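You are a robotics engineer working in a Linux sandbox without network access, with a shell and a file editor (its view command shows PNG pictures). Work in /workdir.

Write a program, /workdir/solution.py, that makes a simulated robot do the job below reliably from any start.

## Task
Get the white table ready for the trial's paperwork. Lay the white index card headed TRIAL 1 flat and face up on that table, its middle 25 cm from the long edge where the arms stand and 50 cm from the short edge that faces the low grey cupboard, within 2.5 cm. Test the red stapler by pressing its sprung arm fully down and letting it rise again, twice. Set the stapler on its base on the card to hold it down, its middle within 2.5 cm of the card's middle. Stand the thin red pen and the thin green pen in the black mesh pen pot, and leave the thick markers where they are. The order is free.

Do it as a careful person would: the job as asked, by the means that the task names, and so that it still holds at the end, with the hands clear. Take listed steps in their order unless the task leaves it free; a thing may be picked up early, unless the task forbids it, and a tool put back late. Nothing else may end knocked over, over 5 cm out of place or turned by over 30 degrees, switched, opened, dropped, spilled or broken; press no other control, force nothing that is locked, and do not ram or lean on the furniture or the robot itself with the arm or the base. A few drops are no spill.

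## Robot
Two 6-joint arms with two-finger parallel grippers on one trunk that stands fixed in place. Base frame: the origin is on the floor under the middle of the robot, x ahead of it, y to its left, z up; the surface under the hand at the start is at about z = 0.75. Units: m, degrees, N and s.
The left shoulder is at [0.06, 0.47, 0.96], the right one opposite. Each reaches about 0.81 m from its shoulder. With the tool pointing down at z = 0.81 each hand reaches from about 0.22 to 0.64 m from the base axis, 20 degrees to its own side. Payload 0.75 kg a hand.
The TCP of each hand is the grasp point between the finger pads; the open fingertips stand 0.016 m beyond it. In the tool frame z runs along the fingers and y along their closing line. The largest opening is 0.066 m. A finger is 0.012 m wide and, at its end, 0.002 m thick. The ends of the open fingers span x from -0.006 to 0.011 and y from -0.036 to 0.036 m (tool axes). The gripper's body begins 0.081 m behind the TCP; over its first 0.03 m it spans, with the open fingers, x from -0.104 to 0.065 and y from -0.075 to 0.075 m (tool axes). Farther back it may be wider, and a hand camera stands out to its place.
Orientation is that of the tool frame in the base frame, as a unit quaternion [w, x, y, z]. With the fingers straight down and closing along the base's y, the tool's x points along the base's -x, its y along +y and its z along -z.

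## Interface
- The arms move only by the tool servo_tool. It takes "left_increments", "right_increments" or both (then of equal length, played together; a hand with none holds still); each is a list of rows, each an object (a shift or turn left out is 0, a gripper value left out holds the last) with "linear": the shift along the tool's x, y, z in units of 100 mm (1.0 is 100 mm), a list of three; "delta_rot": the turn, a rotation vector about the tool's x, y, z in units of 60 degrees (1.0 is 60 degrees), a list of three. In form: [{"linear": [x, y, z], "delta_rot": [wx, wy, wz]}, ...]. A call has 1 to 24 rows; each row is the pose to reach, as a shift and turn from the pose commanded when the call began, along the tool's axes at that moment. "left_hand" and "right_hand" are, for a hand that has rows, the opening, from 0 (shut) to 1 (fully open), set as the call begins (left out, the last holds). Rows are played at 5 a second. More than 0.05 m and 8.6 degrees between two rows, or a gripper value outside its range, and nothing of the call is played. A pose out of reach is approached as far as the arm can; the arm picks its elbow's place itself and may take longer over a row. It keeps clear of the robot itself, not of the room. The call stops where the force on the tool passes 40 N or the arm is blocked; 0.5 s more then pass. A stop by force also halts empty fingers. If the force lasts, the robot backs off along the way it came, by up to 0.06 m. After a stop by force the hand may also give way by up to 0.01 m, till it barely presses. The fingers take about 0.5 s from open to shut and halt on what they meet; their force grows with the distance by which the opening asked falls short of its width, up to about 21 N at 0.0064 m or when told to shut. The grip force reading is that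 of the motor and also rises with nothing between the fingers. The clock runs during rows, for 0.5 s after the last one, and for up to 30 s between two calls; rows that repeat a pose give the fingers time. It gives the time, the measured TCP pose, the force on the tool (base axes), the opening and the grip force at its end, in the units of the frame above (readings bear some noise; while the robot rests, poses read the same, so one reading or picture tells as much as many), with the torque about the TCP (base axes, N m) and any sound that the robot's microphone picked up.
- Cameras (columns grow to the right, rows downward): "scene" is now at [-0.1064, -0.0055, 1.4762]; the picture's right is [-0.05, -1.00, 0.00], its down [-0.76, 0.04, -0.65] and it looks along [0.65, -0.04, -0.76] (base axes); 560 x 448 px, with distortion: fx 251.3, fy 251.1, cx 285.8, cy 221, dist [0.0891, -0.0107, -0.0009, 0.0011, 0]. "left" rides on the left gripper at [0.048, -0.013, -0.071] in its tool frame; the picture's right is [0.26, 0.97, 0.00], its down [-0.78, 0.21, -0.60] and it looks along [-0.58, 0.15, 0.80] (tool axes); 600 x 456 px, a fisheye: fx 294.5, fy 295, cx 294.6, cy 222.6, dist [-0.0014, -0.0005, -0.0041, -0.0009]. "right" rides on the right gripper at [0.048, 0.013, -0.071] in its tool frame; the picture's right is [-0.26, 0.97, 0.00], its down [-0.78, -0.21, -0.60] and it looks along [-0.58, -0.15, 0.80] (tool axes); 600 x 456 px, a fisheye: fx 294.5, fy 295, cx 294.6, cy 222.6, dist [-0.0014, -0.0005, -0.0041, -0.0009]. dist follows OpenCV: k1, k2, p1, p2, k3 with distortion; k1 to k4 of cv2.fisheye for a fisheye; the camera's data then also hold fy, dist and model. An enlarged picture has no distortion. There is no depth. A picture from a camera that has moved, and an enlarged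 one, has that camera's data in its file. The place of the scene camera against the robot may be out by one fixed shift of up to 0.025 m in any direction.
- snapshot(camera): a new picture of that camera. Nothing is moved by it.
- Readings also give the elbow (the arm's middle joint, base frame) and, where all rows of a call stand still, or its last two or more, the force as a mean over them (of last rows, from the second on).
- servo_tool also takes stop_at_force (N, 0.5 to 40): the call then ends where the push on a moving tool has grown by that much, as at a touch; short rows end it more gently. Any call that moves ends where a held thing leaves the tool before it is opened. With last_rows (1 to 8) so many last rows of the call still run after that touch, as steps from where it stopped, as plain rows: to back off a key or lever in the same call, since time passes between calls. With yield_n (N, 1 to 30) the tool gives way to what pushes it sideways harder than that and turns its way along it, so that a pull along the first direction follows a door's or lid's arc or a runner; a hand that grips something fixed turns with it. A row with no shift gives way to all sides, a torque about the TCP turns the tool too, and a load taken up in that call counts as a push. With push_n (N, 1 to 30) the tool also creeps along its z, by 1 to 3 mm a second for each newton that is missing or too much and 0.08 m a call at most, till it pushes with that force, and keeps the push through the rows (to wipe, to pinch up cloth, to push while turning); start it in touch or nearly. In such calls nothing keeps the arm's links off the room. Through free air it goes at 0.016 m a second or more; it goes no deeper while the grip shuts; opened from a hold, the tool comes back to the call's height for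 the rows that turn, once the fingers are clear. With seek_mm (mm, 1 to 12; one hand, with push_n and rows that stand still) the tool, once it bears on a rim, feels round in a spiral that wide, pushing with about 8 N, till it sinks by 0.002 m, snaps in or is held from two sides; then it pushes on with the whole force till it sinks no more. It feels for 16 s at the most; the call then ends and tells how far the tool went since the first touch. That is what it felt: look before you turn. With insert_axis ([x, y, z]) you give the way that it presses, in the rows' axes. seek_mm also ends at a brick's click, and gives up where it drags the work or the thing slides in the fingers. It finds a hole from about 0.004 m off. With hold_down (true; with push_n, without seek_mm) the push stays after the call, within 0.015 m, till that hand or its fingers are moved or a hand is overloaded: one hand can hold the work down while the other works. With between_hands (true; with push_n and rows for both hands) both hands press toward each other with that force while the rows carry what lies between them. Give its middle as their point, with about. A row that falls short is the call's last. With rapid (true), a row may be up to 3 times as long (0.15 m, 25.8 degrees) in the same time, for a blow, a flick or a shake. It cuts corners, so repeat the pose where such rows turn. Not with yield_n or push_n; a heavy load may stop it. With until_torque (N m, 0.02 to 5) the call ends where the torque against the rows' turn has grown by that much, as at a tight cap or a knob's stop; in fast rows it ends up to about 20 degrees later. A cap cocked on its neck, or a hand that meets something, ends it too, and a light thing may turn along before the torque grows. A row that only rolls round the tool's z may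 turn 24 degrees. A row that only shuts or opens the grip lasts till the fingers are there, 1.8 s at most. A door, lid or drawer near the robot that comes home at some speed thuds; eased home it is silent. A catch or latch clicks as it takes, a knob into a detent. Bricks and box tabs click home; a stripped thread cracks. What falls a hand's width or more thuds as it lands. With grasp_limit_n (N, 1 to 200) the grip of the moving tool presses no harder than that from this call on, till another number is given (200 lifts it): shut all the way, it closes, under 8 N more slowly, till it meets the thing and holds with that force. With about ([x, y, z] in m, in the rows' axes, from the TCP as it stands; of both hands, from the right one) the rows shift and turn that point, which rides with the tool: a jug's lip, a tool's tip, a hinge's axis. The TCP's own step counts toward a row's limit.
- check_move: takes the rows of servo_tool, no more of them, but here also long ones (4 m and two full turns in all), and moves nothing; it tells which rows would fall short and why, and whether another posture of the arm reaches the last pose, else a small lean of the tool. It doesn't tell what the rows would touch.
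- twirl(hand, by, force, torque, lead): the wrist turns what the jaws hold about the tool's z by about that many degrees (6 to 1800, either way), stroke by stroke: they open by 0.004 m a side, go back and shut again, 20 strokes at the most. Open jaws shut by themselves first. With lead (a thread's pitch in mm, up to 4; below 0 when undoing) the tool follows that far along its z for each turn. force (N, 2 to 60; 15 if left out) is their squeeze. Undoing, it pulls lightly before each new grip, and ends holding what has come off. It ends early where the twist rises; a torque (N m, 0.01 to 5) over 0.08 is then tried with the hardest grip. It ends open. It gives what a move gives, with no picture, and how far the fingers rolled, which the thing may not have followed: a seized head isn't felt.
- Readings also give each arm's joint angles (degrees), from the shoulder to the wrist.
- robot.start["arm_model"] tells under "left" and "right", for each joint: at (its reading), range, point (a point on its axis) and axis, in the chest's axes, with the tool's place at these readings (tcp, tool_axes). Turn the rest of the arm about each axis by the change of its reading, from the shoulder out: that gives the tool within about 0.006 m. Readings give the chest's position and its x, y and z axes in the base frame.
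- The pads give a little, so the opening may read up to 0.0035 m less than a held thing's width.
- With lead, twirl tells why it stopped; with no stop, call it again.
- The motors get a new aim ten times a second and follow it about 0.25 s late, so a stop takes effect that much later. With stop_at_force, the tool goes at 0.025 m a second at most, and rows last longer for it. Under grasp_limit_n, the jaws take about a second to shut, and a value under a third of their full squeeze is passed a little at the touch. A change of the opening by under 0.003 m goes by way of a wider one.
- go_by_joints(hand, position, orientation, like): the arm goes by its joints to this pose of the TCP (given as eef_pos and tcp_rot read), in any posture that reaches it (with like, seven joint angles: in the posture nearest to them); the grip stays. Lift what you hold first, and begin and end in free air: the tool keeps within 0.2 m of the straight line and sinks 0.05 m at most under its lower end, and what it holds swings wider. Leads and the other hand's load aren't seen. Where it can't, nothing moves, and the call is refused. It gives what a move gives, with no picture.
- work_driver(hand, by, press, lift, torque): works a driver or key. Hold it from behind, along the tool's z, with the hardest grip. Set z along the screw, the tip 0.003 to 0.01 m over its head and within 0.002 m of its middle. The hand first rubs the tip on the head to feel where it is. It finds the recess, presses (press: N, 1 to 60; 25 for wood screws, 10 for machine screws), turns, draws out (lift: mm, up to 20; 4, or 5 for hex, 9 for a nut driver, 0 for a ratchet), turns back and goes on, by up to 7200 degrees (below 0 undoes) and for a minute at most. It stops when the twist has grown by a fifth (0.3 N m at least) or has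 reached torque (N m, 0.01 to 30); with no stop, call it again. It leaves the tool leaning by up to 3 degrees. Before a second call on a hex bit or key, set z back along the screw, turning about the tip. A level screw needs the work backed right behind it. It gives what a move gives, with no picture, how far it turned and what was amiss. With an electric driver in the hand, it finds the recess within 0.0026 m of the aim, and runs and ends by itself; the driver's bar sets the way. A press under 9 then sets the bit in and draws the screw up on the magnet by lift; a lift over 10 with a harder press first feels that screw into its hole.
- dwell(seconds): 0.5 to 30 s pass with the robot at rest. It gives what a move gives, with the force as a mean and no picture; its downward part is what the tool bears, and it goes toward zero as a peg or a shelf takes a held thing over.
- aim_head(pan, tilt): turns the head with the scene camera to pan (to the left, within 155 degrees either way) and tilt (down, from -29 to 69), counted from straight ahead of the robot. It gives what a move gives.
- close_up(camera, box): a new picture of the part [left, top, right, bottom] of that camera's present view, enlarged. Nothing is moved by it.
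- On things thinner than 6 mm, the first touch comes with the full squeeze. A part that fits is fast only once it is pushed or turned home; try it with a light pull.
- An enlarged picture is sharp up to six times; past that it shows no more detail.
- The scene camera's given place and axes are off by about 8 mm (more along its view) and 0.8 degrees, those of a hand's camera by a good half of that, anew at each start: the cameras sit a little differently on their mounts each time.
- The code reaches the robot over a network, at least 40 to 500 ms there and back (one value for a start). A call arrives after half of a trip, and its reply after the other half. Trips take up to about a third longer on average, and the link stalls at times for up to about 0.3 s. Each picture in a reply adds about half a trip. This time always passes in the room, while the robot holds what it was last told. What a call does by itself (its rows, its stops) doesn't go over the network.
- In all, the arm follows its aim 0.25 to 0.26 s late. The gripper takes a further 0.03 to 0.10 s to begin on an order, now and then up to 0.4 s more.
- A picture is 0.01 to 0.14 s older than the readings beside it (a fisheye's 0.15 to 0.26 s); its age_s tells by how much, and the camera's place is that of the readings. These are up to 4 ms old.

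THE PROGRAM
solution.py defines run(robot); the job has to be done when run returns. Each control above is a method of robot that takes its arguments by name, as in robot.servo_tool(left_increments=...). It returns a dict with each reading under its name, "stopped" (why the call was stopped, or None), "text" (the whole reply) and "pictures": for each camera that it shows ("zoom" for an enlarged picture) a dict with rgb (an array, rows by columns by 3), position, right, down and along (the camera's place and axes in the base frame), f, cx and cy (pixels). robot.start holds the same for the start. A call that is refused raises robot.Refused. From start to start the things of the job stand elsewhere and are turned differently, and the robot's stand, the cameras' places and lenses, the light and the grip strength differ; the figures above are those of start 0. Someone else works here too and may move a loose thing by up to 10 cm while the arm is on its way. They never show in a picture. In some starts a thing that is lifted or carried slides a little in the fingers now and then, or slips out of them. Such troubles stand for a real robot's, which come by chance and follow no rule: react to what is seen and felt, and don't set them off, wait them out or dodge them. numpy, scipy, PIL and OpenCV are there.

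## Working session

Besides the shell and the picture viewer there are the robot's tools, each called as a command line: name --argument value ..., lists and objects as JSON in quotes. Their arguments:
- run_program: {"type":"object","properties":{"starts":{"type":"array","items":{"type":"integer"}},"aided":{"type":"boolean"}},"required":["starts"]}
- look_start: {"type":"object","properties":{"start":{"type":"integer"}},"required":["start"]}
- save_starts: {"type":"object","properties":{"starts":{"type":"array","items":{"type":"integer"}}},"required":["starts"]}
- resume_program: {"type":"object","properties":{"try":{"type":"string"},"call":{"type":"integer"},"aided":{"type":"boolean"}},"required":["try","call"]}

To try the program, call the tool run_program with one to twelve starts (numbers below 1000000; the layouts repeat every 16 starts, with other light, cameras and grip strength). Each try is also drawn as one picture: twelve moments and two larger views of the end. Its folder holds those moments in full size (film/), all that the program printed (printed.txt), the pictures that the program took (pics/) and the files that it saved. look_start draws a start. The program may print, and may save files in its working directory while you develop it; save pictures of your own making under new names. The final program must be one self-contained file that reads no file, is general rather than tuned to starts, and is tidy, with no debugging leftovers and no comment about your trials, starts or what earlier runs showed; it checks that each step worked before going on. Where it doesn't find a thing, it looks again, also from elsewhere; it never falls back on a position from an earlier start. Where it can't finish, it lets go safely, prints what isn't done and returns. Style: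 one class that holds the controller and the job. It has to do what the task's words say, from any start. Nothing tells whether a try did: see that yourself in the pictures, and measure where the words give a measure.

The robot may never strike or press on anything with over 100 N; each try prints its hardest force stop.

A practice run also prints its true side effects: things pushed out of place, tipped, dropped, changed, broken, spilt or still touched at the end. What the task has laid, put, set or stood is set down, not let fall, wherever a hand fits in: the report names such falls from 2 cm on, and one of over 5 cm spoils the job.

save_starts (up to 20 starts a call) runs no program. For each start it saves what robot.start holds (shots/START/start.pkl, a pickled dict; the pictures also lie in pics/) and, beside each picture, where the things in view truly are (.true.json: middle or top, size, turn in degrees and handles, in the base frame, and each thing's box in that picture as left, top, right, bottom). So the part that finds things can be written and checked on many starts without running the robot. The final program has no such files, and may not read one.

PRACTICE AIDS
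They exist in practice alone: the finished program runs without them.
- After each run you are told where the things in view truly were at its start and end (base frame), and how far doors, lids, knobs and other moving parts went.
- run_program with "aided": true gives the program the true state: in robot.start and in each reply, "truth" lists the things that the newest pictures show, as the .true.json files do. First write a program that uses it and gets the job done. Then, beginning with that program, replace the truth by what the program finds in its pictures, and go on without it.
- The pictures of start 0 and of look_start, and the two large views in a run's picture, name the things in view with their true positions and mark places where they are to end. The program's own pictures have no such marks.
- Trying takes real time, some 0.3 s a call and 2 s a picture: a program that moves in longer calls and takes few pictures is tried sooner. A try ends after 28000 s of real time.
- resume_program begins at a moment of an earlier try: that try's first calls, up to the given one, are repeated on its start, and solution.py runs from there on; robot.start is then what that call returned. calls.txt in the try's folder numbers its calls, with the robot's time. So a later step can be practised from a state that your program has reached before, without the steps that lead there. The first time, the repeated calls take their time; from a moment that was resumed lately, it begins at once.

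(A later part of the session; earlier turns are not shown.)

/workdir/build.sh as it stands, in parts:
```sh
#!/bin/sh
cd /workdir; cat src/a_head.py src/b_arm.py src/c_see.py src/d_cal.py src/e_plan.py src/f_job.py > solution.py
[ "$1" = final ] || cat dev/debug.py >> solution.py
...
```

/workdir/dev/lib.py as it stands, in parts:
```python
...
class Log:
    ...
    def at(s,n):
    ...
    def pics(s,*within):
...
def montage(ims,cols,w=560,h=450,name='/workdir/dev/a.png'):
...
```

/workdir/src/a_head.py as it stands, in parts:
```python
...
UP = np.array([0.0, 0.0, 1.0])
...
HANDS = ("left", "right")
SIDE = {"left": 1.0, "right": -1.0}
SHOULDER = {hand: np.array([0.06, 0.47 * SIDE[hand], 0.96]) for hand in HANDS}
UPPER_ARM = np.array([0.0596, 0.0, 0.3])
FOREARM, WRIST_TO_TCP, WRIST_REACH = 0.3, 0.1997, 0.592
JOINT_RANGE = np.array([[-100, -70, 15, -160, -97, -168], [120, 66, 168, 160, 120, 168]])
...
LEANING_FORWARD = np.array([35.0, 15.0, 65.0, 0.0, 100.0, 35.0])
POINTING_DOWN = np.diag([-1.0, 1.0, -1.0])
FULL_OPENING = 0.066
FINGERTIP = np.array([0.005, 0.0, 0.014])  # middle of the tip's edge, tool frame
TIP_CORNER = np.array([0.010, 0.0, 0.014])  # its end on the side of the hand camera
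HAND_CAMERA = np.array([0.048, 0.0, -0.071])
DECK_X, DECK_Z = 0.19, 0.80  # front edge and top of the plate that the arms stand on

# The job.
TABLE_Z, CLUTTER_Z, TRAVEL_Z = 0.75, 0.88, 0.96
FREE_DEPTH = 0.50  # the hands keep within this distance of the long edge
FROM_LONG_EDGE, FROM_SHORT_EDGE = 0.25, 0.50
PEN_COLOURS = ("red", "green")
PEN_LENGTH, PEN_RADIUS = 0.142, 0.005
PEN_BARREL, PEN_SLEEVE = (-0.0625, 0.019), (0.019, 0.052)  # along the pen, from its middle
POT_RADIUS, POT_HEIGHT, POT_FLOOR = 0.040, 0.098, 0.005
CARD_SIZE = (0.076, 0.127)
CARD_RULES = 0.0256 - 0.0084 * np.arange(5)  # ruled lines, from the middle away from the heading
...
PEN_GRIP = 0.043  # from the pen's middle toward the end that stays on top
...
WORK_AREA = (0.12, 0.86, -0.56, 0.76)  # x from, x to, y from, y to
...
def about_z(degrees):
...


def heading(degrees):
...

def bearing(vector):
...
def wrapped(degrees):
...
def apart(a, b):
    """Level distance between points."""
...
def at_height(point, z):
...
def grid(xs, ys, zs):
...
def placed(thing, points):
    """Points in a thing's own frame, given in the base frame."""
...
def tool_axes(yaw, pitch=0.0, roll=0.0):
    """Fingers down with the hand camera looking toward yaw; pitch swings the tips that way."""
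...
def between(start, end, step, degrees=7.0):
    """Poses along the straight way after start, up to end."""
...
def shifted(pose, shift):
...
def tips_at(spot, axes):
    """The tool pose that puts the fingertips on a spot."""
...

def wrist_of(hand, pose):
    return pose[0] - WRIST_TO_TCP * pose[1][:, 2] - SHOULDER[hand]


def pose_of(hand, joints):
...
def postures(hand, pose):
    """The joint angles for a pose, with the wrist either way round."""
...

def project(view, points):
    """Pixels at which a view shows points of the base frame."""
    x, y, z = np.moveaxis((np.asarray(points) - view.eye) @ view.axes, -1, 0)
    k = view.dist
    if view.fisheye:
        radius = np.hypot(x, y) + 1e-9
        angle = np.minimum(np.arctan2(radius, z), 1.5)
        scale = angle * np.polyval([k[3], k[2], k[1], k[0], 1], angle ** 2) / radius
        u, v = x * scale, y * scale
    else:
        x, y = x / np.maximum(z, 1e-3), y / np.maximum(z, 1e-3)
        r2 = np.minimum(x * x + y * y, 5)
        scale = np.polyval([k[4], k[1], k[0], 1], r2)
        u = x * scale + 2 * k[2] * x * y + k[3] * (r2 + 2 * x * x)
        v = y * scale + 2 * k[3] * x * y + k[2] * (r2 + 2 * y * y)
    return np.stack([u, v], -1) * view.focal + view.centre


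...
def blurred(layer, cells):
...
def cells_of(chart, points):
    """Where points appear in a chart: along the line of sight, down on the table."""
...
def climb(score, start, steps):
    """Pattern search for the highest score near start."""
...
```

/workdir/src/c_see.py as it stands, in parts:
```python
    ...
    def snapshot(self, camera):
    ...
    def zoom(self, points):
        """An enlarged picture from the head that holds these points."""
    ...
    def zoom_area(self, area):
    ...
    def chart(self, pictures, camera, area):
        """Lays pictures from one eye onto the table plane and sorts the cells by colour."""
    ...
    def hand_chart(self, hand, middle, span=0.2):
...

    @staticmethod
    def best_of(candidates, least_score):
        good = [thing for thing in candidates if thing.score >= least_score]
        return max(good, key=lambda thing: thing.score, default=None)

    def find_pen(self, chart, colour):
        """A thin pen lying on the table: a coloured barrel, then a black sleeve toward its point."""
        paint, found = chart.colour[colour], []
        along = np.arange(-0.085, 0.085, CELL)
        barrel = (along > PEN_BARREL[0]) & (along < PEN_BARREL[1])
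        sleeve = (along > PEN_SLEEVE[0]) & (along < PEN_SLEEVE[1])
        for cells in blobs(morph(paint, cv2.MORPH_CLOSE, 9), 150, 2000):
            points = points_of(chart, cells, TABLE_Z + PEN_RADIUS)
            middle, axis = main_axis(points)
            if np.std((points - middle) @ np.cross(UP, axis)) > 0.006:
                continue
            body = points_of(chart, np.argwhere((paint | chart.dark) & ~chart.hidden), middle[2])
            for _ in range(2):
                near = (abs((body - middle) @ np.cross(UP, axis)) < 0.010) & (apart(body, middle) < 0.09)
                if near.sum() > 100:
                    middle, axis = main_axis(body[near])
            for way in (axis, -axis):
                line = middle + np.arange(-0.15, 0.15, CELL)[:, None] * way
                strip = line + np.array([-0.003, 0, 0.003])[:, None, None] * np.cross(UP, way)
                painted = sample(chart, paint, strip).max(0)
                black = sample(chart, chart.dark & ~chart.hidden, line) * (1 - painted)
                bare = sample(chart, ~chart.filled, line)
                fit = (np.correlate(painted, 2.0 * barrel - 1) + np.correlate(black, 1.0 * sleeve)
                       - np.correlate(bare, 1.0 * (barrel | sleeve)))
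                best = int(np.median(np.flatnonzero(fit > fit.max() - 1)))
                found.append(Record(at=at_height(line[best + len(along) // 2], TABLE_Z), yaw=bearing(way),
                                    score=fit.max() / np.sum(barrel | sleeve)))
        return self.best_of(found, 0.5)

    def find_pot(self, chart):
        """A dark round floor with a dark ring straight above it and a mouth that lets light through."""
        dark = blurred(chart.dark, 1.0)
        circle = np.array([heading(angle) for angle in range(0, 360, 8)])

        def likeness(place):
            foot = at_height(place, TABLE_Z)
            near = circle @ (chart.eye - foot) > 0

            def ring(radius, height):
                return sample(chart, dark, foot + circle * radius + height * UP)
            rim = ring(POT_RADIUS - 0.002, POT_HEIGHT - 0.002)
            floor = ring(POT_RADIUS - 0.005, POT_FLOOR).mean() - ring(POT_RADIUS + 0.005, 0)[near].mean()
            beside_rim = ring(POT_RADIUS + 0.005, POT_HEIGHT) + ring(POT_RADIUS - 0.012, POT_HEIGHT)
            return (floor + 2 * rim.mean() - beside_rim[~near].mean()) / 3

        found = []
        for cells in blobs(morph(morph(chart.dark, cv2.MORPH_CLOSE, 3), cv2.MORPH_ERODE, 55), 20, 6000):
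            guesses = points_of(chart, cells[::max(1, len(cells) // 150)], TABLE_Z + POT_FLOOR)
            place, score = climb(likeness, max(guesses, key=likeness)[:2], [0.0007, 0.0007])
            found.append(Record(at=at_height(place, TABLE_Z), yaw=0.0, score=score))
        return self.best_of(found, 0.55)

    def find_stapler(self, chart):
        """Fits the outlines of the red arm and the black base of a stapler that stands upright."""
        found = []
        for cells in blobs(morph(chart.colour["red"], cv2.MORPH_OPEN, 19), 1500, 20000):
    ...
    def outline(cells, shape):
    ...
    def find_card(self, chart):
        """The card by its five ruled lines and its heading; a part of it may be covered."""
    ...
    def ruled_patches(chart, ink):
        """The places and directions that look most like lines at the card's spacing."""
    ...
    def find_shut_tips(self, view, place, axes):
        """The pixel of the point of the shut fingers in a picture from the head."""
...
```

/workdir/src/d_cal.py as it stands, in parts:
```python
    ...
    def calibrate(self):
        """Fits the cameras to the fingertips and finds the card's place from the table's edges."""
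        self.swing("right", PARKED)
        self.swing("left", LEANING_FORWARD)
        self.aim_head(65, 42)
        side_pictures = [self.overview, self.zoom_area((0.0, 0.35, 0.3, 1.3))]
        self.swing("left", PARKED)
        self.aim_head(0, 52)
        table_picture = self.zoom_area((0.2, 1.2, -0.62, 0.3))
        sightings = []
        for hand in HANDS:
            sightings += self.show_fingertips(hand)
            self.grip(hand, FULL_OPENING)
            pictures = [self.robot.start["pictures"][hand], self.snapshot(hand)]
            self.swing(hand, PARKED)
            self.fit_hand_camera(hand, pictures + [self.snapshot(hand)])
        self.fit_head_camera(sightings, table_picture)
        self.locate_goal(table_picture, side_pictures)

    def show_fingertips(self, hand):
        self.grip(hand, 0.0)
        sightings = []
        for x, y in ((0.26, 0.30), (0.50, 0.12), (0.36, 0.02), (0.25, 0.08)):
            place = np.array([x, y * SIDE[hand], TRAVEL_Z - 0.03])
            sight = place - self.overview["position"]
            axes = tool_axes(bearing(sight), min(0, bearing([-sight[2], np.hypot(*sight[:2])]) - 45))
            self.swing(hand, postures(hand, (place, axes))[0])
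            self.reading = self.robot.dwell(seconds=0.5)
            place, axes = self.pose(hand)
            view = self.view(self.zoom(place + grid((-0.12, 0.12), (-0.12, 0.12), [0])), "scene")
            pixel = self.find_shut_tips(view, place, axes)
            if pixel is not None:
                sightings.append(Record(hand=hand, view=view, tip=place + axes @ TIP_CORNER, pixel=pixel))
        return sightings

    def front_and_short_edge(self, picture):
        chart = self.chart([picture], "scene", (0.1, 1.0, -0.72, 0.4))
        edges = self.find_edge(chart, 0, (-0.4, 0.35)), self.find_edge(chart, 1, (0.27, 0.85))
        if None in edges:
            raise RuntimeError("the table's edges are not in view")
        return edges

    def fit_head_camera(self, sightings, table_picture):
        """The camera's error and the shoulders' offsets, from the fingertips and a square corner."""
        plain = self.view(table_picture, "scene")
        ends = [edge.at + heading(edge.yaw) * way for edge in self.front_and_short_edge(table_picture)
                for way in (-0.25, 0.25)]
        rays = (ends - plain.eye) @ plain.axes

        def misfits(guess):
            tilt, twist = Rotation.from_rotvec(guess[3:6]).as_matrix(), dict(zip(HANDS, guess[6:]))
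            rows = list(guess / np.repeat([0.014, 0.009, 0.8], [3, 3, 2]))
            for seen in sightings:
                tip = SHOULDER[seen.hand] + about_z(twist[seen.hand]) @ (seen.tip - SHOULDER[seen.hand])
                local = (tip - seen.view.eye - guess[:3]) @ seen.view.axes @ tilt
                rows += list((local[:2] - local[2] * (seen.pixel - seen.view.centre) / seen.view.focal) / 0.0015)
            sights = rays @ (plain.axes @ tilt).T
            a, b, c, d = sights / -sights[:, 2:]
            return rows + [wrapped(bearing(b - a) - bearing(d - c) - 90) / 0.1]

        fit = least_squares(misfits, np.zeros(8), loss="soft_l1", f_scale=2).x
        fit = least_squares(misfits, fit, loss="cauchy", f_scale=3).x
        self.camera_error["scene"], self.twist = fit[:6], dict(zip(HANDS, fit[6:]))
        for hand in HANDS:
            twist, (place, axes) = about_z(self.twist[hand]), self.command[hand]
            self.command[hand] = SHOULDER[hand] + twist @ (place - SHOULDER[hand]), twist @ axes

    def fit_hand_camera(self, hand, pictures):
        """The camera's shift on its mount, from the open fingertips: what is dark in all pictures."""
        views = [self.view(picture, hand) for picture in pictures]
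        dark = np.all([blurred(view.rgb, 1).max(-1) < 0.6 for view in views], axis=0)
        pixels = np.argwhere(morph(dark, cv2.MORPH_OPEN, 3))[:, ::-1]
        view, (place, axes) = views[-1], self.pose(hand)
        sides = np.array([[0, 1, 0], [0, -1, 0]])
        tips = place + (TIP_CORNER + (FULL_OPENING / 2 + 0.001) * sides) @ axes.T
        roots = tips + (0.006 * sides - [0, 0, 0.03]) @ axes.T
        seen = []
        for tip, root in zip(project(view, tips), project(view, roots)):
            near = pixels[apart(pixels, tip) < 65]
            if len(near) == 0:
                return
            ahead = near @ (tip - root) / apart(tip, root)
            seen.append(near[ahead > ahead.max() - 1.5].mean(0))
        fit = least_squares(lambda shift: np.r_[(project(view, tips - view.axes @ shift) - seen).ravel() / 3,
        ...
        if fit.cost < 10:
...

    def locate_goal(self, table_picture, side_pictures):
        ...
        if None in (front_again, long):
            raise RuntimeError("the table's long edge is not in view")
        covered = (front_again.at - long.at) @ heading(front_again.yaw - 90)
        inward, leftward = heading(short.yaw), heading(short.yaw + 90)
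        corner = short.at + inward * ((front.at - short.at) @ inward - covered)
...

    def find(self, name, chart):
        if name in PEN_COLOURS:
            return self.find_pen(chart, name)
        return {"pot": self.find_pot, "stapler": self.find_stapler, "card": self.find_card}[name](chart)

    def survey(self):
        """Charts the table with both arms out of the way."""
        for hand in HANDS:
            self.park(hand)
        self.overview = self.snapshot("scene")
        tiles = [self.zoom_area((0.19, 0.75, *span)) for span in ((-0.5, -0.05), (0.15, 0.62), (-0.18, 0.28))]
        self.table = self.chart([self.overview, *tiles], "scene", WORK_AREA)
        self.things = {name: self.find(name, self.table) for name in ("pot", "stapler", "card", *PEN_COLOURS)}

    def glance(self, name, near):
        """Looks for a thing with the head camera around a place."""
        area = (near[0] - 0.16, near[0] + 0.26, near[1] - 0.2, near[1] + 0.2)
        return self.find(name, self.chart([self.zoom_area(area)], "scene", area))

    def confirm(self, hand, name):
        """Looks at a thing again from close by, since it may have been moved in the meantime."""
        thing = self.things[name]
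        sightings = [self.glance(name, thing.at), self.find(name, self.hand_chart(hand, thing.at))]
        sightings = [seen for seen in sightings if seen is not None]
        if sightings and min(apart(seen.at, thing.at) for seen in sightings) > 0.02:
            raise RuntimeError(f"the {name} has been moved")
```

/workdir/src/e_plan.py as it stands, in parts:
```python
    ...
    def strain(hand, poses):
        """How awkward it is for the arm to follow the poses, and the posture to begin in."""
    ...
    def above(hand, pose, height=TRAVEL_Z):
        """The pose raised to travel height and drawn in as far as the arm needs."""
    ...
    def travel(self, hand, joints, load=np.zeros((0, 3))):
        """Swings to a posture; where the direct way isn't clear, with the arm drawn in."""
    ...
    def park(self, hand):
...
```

```bash
cd /workdir && python3 - <<'EOF'
s=open('src/a_head.py').read()
s=s.replace("0.3, 0.1997, 0.592","0.3, 0.1997, 0.586").replace("FINGERTIP = np.array([0.005, 0.0, 0.014])","FINGERTIP = np.array([0.005, 0.0, 0.016])")
s=s.replace("# its end on the side of the hand camera","# its end on the side of the hand camera, as pictures show it")
s=s.replace('''
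# The job.''','''SHOWING_POSES = (  # x, y, way and amount of lean in which the left hand shows its tips to the head
    (0.25, 0.30, -90, 55), (0.48, 0.28, -60, 80), (0.42, 0.20, -120, 30), (0.48, 0.28, 0, 0), (0.25, 0.10, 180, 45),
    (0.46, 0.02, -70, 55), (0.26, 0.02, -60, 80), (0.28, 0.14, 10, 85), (0.25, 0.30, 150, 30))

# The job.''')
s=s.replace('''def project(view, points):''','''def nearest_posture(hand, pose, joints):
    return min(postures(hand, pose), key=lambda posture: abs(wrapped(posture - joints)).sum())


def true_pose(hand, read, joints, error):
    """A read pose, put right for the arm's six joint offsets and the shift of its base."""
    plain, corrected = pose_of(hand, joints), pose_of(hand, joints + error[:6])
    return read[0] + corrected[0] - plain[0] + error[6:], corrected[1] @ plain[1].T @ read[1]


def project(view, points):''')
s=s.replace('''def wrist_of(''','''def tips_of(pose):
    return pose[0] + pose[1] @ FINGERTIP


def wrist_of(''')
open('src/a_head.py','w').write(s)
EOF
cat > src/b_arm.py <<'EOF'


class TableSetter:
    """The controller and the job. A pose is a pair of the TCP's place and the tool's axes."""

    def __init__(self, robot):
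        self.robot = robot
        self.reading = robot.start
        self.overview = None
        self.camera_error = {camera: np.zeros(6) for camera in ("scene", *HANDS)}
        self.arm_error = {hand: np.zeros(9) for hand in HANDS}
        self.lag = {hand: np.zeros((2, 3)) for hand in HANDS}
        self.command = {hand: self.read_pose(hand) for hand in HANDS}
        self.goal = None
        self.far_x = np.inf
        self.table = None
        self.things = {}
        self.doubted = {}
        self.held = None
        self.put_in = set()
        self.standing = {}
        self.presses = 0

    # ------------------------------------------------------------------ the arms

    def read_pose(self, hand):
        axes = Rotation.from_quat(np.roll(self.reading[f"{hand}_tcp_rot"], -1)).as_matrix()
        return np.array(self.reading[f"{hand}_eef_pos"]), axes

    def read_joints(self, hand):
        return np.delete(self.reading[f"{hand}_joint angles"], 2)

    def pose(self, hand):
        return true_pose(hand, self.read_pose(hand), self.read_joints(hand), self.arm_error[hand])

    def joints(self, hand):
        return self.read_joints(hand) + self.arm_error[hand][:6]

    def tips(self, hand):
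        return tips_of(self.pose(hand))

    def opening(self, hand):
        return self.reading[f"{hand}_grip_width"]

    def upward_force(self, hand):
        return self.reading[f"{hand}_wrist_force"][2]

    def trail(self, hand):
        """How far the tool stays above its command; this grows as it presses down on something."""
        return self.read_pose(hand)[0][2] - self.command[hand][0][2]

    def play(self, hand, commands, opening=None):
        path = [self.command[hand]]
        for command in commands:
            path += between(path[-1], command, 0.045, 8.0)
        for first in range(1, len(path), 24):
            (place, axes), batch = path[first - 1], path[first:first + 24]
            order = {f"{hand}_increments": [
                {"linear": (axes.T @ (pose[0] - place) / 0.1).tolist(),
                 "delta_rot": (Rotation.from_matrix(axes.T @ pose[1]).as_rotvec(degrees=True) / 60).tolist()}
                for pose in batch]}
            if opening is not None:
                order[f"{hand}_hand"] = min(opening / FULL_OPENING, 1.0)
            self.reading = self.robot.servo_tool(**order)
            self.arrived(hand, batch[-1])

    def arrived(self, hand, command):
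        stopped = self.reading["stopped"]
        self.command[hand] = self.read_pose(hand) if stopped else command
        if stopped:
            raise RuntimeError(stopped)

    def grip(self, hand, opening):
        self.play(hand, [self.command[hand]] * 4, opening)

    def nudge(self, hand, shift):
        """Shifts the command as it stands, so that a touch keeps its pressure."""
        path = between(self.command[hand], shifted(self.command[hand], shift), 0.01)
        self.play(hand, path + path[-1:])

    def move(self, hand, poses, step=0.02, opening=None):
        """Goes straight through the poses, leading each big joint by what friction holds it back."""
        path, error = [self.pose(hand)], self.arm_error[hand]
        for pose in poses:
            path += between(path[-1], pose, step)
        reached, ordered = (postures(hand, pose)[0, :3] for pose in (self.read_pose(hand), self.command[hand]))
        joints, ways, commands = self.read_joints(hand), np.zeros(3), []
        for pose in path[1:]:
            joints = nearest_posture(hand, shifted(pose, -error[6:]), joints) - error[:6]
            for j in np.flatnonzero(abs(joints[:3] - reached) > 0.15):
                ways[j], reached[j] = np.sign(joints[j] - reached[j]), joints[j]
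                ordered[j] = joints[j] - self.lag[hand][int(ways[j] > 0), j]
            commands.append(pose_of(hand, np.r_[ordered, joints[3:]]))
        self.play(hand, commands[:1] + commands + commands[-1:], opening)
        self.learn_lag(hand, ways)

    def learn_lag(self, hand, ways):
        lag = (postures(hand, self.read_pose(hand)) - postures(hand, self.command[hand]))[0]
        for j in np.flatnonzero(ways):
            self.lag[hand][int(ways[j] > 0), j] = np.clip(lag[j], -1.5, 4.5)

    def swing(self, hand, joints):
        """Goes through free air to a posture."""
        start, end = self.read_joints(hand), joints - self.arm_error[hand][:6]
        place, axes = pose_of(hand, end)
        try:
            self.reading = self.robot.go_by_joints(
                hand=hand, position=place.tolist(), like=np.insert(end, 2, 0.0).tolist(),
                orientation=np.roll(Rotation.from_matrix(axes).as_quat(), 1).tolist())
            self.arrived(hand, (place, axes))
        except self.robot.Refused:
            count = int(abs(end - start).max() / 4) + 2
            self.play(hand, [pose_of(hand, posture) for posture in np.linspace(start, end, count)[1:]])
        self.learn_lag(hand, (np.sign(end - start) * (abs(end - start) > 5))[:3])

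    def soft_step(self, hand):
        """A step that changes a touch by a few newtons; the arm is stiffer near its shoulder."""
        return np.clip(0.012 * apart(self.tips(hand), SHOULDER[hand]) ** 2, 0.0012, 0.003)

    def feel_down(self, hand, lowest, firmness=1):
        """Lowers the fingertips in small steps; tells whether they came to rest above lowest."""
        step, history = self.soft_step(hand), []
        for _ in range(60):
            self.nudge(hand, -step * UP)
            height, force = self.tips(hand)[2], self.upward_force(hand)
            if len(history) >= firmness:
                height_before, force_before = history[-firmness]
                if height_before - height < 0.35 * step * firmness and force > force_before + 2 * firmness:
                    return True
            if force > 15 + 5 * firmness:
                return True
            if height < lowest:
                break
            history.append((height, force))
        return False

    def ease_off(self, hand):
        """Takes the pressure off a touch without leaving it."""
        step, height = self.soft_step(hand), self.tips(hand)[2]
        for _ in range(12):
            if self.upward_force(hand) < -3 or self.tips(hand)[2] > height + 0.0005:
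                break
            self.nudge(hand, step * UP)
EOF
python3 - <<'EOF'
s=open('/workdir/src/d_cal.py').read()
a=s.index('    def show_fingertips'); b=s.index('    def front_and_short_edge')
s=s[:a]+'''    def show_fingertips(self, hand):
        """Shows the shut fingers to the head camera in many postures, against the bare table."""
        self.grip(hand, 0.0)
        backdrop, sightings = self.view(self.overview, "scene"), []
        bare = cv2.distanceTransform((backdrop.rgb.max(-1) > 0.6).astype(np.uint8), cv2.DIST_L2, 3)
        for x, y, yaw, lean in SHOWING_POSES:
            spots = grid(x + np.array([0, -0.03, 0.03]), SIDE[hand] * (y + np.array([0, -0.03, 0.03, -0.07, 0.07, -0.11])),
                         [TRAVEL_Z - 0.02 + 0.0012 * lean])
            spot = spots[np.minimum(map_coordinates(bare, project(backdrop, spots).T[::-1], order=0), 14).argmax()]
            along = tool_axes(SIDE[hand] * yaw, lean)[:, 2]
            across = np.cross(spot - backdrop.eye, along)
            across /= np.linalg.norm(across)
            _, joints = self.strain(hand, [tips_at(spot, np.c_[np.cross(across, along), across, along])])
            if joints is None:
                continue
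            self.swing(hand, joints)
            self.reading = self.robot.dwell(seconds=0.5)
            place, axes = self.read_pose(hand)
            view = self.view(self.zoom(place + grid((-0.1, 0.1), (-0.1, 0.1), [0]) @ backdrop.axes.T), "scene")
            pixel = self.find_shut_tips(view, place, axes)
            if pixel is not None:
                sightings.append(Record(hand=hand, view=view, pixel=pixel, read=(place, axes), joints=self.read_joints(hand)))
        return sightings

'''+s[b:]
a=s.index('    def fit_head_camera'); b=s.index('    def fit_hand_camera')
s=s[:a]+'''    def fit_head_and_arms(self, sightings, table_picture):
        """The errors of head camera and arms, from the fingertips and the table's square corner."""
        plain = self.view(table_picture, "scene")
        ends = [edge.at + heading(edge.yaw) * way for edge in self.front_and_short_edge(table_picture)
                for way in (-0.25, 0.25)]
        rays = (ends - plain.eye) @ plain.axes
        spread = np.r_[np.repeat([0.014, 0.009], 3), np.tile([1, 0.8, 0.8, 3, 2, 3, 0.007, 0.005, 0.003], 2)]

        def misfits(guess):
            camera, *arms = np.split(guess * spread, [6, 15])
            tilt, errors, rows = Rotation.from_rotvec(camera[3:]).as_matrix(), dict(zip(HANDS, arms)), list(guess)
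            for seen in sightings:
                place, axes = true_pose(seen.hand, seen.read, seen.joints, errors[seen.hand])
                local = (place + axes @ TIP_CORNER - seen.view.eye - camera[:3]) @ seen.view.axes @ tilt
                rows += list((local[:2] - local[2] * (seen.pixel - seen.view.centre) / seen.view.focal) / 0.0012)
            for hand in HANDS:  # with the fingers down, the readings are good to some millimetres
                read = pose_of(hand, REACHING_DOWN)
                rows += list((true_pose(hand, read, REACHING_DOWN, errors[hand])[0] - read[0]) / [0.005, 0.005, 0.003])
            sights = rays @ (plain.axes @ tilt).T
            a, b, c, d = sights / -sights[:, 2:]
            return rows + [wrapped(bearing(b - a) - bearing(d - c) - 90) / 0.1]

        fit = least_squares(misfits, np.zeros(len(spread)), loss="soft_l1", f_scale=2).x
        fit = least_squares(misfits, fit, loss="cauchy", f_scale=3)
        self.residuals = fit.fun[24:]
        self.camera_error["scene"], *arms = np.split(fit.x * spread, [6, 15])
        self.arm_error = dict(zip(HANDS, arms))

'''+s[b:]
s=s.replace('self.fit_head_camera(','self.fit_head_and_arms(')
s=s.replace('''        covered = (front_again.at - long.at) @ heading(front_again.yaw - 90)
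''','''        across = heading(front_again.yaw - 90)
        if (front_again.at - long.at) @ across > 0.008:  # the line in front is the deck's edge, higher up
            for edge, eye in ((front, self.view(table_picture, "scene").eye), (front_again, chart.eye)):
                edge.at = edge.at + (eye - edge.at) * (DECK_Z - TABLE_Z) / (eye[2] - TABLE_Z)
        covered = (front_again.at - long.at) @ across
''')
a=s.index('    def find(self')
s=s[:a]+'''    def find(self, name, chart):
        if name in PEN_COLOURS:
            return self.find_pen(chart, name)
        return {"pot": self.find_pot, "stapler": self.find_stapler, "card": self.find_card}[name](chart)

    def survey(self):
        """Charts the table with both arms out of the way."""
        for hand in HANDS:
            self.park(hand)
        self.overview = self.snapshot("scene")
        tiles = [self.zoom_area((0.19, 0.75, *span)) for span in ((-0.5, -0.05), (0.15, 0.62), (-0.18, 0.28))]
        self.table = self.chart([self.overview, *tiles], "scene", WORK_AREA)
        for name in ("pot", "stapler", "card", *PEN_COLOURS):
            self.things[name] = self.find(name, self.table)
        pot, self.standing = self.things["pot"], {}
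        self.put_in = {colour for colour in self.put_in if self.things[colour] is None}
        if self.put_in and pot is not None:
            view = self.view(self.zoom(pot.at + POT_WITH_PENS), "scene")
            for colour in self.put_in:
                pen = self.find_standing_pen(view, colour, pot)
                if pen is not None:
                    self.standing[colour] = pen

    def locate(self, name):
        """A thing as last surveyed; if the head didn't see it, the hand cameras look for it from above."""
        for (x, y), hand in product(((0.27, 0.05), (0.27, 0.3), (0.48, 0.35), (0.42, 0.15)), HANDS):
            if self.things[name] is None:
                place = np.array([x, y * SIDE[hand], TRAVEL_Z + 0.03])
                self.grip(hand, FULL_OPENING)
                self.travel(hand, postures(hand, (place, tool_axes(bearing(place - SHOULDER[hand]), -18)))[0])
                self.reading = self.robot.dwell(seconds=0.5)
                self.things[name] = self.find(name, self.hand_chart(hand, place, 0.3))
                self.park(hand)
        if self.things[name] is None:
            raise LookupError(f"the {NAMES[name]} is nowhere to be seen")
        return self.things[name]

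    def glance(self, name, near):
        """Looks for a thing with the head camera around a place."""
        area = (near[0] - 0.17, near[0] + 0.26, near[1] - 0.2, near[1] + 0.22)
        return self.find(name, self.chart([self.zoom_area(area)], "scene", area))

    def confirm(self, hand, name):
        """Looks at a thing again from close by, since it may have been moved in the meantime."""
        thing = self.things[name]
        seen, slack = self.glance(name, thing.at), 0.007
        if seen is None or seen.score < 0.85 * thing.score:
            seen, slack = self.find(name, self.hand_chart(hand, thing.at)) or seen, 0.015
        if name in self.doubted and apart(self.doubted.pop(name), thing.at) < 0.005:
            seen, slack = seen or thing, 0.03  # the last doubt came from a poor view
        ends = grid((-0.04, 0.04), [0], [0])
        if seen is None or apart(placed(seen, ends), placed(thing, ends)).max() > slack:
            self.doubted[name] = thing.at
            raise RuntimeError(f"the {NAMES[name]} is not seen where it was")
'''
open('/workdir/src/d_cal.py','w').write(s)

s=open('/workdir/src/a_head.py').read()
s=s.replace('''POINTING_DOWN =''','''REACHING_DOWN = np.array([40.0, 45.0, 75.0, 0.0, 60.0, 40.0])
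POINTING_DOWN =''')
s=s.replace('''CARD_SIZE =''','''POT_WITH_PENS = np.array([(radius * np.cos(angle), radius * np.sin(angle), z) for angle in np.arange(12) * np.pi / 6
                          for radius, z in ((0.045, 0.0), (0.065, 0.12), (0.045, 0.15))])
CARD_SIZE =''')
s=s.replace('''PEN_COLOURS =''','''NAMES = {"red": "red pen", "green": "green pen", "pot": "pen pot", "stapler": "stapler", "card": "card"}
PEN_COLOURS =''')
open('/workdir/src/a_head.py','w').write(s)

s=open('/workdir/src/c_see.py').read()
s=s.replace('''        paint, found = chart.colour[colour], []
''','''        paint, pot, found = chart.colour[colour], self.things.get("pot"), []
        if colour in self.put_in and pot is not None:
            paint = paint & ~self.outline(cells_of(chart, pot.at + POT_WITH_PENS), paint.shape)
''')
s=s.replace('''    def find_pot(self, chart):''','''    @staticmethod
    def paint_of(view, colour):
        """How surely each pixel has a pen's colour, also in the shade of the mesh."""
        r, g, b = np.moveaxis(blurred(view.rgb, 2), -1, 0)
        excess = (r - np.maximum(g, b)) / 2.5 if colour == "red" else g - np.maximum(r, b)
        return np.clip((excess / (r + g + b + 0.2) - 0.02) / 0.025, 0, 1)

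    @staticmethod
    def along_pens(view, layer, ends, ways, reaches, aside=0.0):
        """A layer's mean over a stretch of each of many pens, given by their upper ends and directions."""
        across = np.cross(ways, ends - view.eye)
        starts = ends + aside * across / np.linalg.norm(across, axis=1, keepdims=True)
        pixels = project(view, starts[:, None] + np.linspace(*reaches, 14)[:, None] * ways[:, None])
        return map_coordinates(layer, [pixels[..., 1], pixels[..., 0]], order=1).mean(1)

    def find_standing_pen(self, view, colour, pot):
        """A pen with its foot on the pot's floor that leans on the rim, either end up."""
        paint, inner = self.paint_of(view, colour), POT_RADIUS - PEN_RADIUS - 0.002
        feet = [radius * heading(yaw) + POT_FLOOR * UP for radius in (0.008, 0.02, inner) for yaw in range(0, 360, 15)]
        rims = [radius * heading(yaw) + POT_HEIGHT * UP for radius in (0.02, inner) for yaw in range(0, 360, 6)]
        feet, rims = np.swapaxes(pot.at + np.array(list(product(feet, rims))), 0, 1)
        ups = (rims - feet) / np.linalg.norm(rims - feet, axis=1, keepdims=True)
        middles, found = feet + ups * PEN_LENGTH / 2, []
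        shown = np.linalg.norm(np.cross(ups, pot.at - view.eye), axis=1) / np.linalg.norm(pot.at - view.eye)
        for ways in (ups, -ups):
            fit = np.mean([self.along_pens(view, paint, middles, ways, PEN_BARREL, aside) for aside in (-0.003, 0, 0.003)], 0)
            best = np.argmax(shown * (fit - 0.35))
            found.append(Record(line=np.linspace(feet[best], 2 * middles[best] - feet[best], 20), score=fit[best]))
        return self.best_of(found, 0.4)

    def find_hanging_pen(self, colour, grip, foot, point_down):
        """Where the foot of the pen in the fingers is, given where it should be."""
        view = self.view(self.zoom(np.vstack([grip, foot])[:, None].repeat(2, 1).reshape(-1, 3)
                                   + np.tile([[0.07, 0.09, 0], [-0.07, -0.09, 0]], (2, 1))), "scene")
        paint, dark = self.paint_of(view, colour), blurred(view.rgb.max(-1) < 0.45, 2)
        down = (foot - grip) / np.linalg.norm(foot - grip)
        aside, ahead = heading(bearing(grip - view.eye) + 90), heading(bearing(grip - view.eye))
        errors = np.array(list(product(np.arange(-0.006, 0.007, 0.003), np.arange(-0.021, 0.022, 0.003),
                                       np.arange(-0.45, 0.46, 0.025), np.arange(-0.4, 0.41, 0.05))))
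        downs = down + errors[:, 2:] @ [aside, ahead]
        downs /= np.linalg.norm(downs, axis=1, keepdims=True)
        middles = grip + errors[:, :1] * aside + (PEN_GRIP + errors[:, 1:2]) * downs
        ways, lower_end = (downs, PEN_SLEEVE[1]) if point_down else (-downs, -PEN_BARREL[0])
        fit = (self.along_pens(view, paint, middles, ways, PEN_BARREL)
               + 0.5 * self.along_pens(view, dark * (1 - paint), middles, ways, PEN_SLEEVE)
               - 0.2 * self.along_pens(view, np.maximum(dark, paint), middles, downs, (lower_end, lower_end + 0.014)))
        best = np.argmax(fit - 0.01 * np.sum((errors / [0.003, 0.006, 0.12, 0.08]) ** 2, axis=1))
        self.hang = fit[best], errors[best], middles[best], downs[best]
        return middles[best] + downs[best] * PEN_LENGTH / 2 if fit[best] > 0.8 else None

    def find_pot(self, chart):''')
s=s.replace('''        found = []
        for middle, yaw in self.ruled_patches(chart, ink):
            for way in (yaw, yaw + 180):
                shifts = grid(0.0084 * np.arange(-4, 5) - CARD_RULES[2], np.arange(-0.048, 0.049, 0.008), [0])
                guesses = [[*(middle + about_z(way) @ shift)[:2], way] for shift in shifts]
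                for guess in sorted(guesses, key=likeness)[-3:]:
                    pose, score = climb(likeness, guess, [0.0004, 0.0004, 0.4])
                    found.append(Record(at=at_height(pose, TABLE_Z), yaw=wrapped(pose[2]), score=score))
        return self.best_of(found, 0.2)
''','''        known, found = self.things.get("card"), []
        guesses = [] if known is None else [[*known.at[:2], known.yaw]]
        shifts = grid(0.0084 * np.arange(-4, 5) - CARD_RULES[2], np.arange(-0.048, 0.049, 0.008), [0])
        for (middle, yaw), end in product(self.ruled_patches(chart, ink), (0, 180)):
            nearby = [[*(middle + about_z(yaw + end) @ shift)[:2], yaw + end] for shift in shifts]
            guesses += sorted(nearby, key=likeness)[-3:]
        for guess in guesses:
            pose, score = climb(likeness, guess, [0.0004, 0.0004, 0.4])
            found.append(Record(at=at_height(pose, TABLE_Z), yaw=wrapped(pose[2]), score=score))
        return self.best_of(found, 0.2)
''')
open('/workdir/src/c_see.py','w').write(s)
EOF
cat > dev/t14.py <<'EOF'
exec(open('dev/lib.py').read())
ims=[]
for d in('007_start0','007_start3'):
    L=Log(d); ns=L.pics('survey')[-4:]; j=L.at(ns[-1]); c=j.chart([L.at(n).pic for n in ns],'scene',(.3,.55,-.12,.14))
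    j.things['card']=Record(at=np.array(j.T['card']['centre']),yaw=j.T['card']['yaw']-90)
    j.best_of=lambda f,s:[(r.at,round(r.yaw),round(r.score,2)) for r in f[:1]+sorted(f,key=lambda r:-r.score)[:3]]
    print(j.T['card']['centre'],j.find_card(c))
    ims+=[(j.pic['rgb'],d),(np.dstack([np.clip(c.ink*1500,0,255),c.solid*255,c.solid*0]).astype(np.uint8)[::-1,::-1],'ink')]
montage(ims,2,700,560)
EOF
python3 dev/t14.py
```

```text
[0.412, 0.007, 0.751] [(array([0.409, 0.01 , 0.75 ]), -1, np.float64(0.18)), (array([0.409, 0.01 , 0.75 ]), -1, np.float64(0.18)), (array([0.409, 0.01 , 0.75 ]), -1, np.float64(0.18)), (array([0.426, 0.01 , 0.75 ]), 179, np.float64(0.16))]
[0.407, 0.004, 0.751] [(array([0.406, 0.006, 0.75 ]), -2, np.float64(0.15)), (array([0.406, 0.008, 0.75 ]), -2, np.float64(0.17)), (array([0.406, 0.01 , 0.75 ]), -2, np.float64(0.17)), (array([0.406, 0.006, 0.75 ]), -2, np.float64(0.15))]
```

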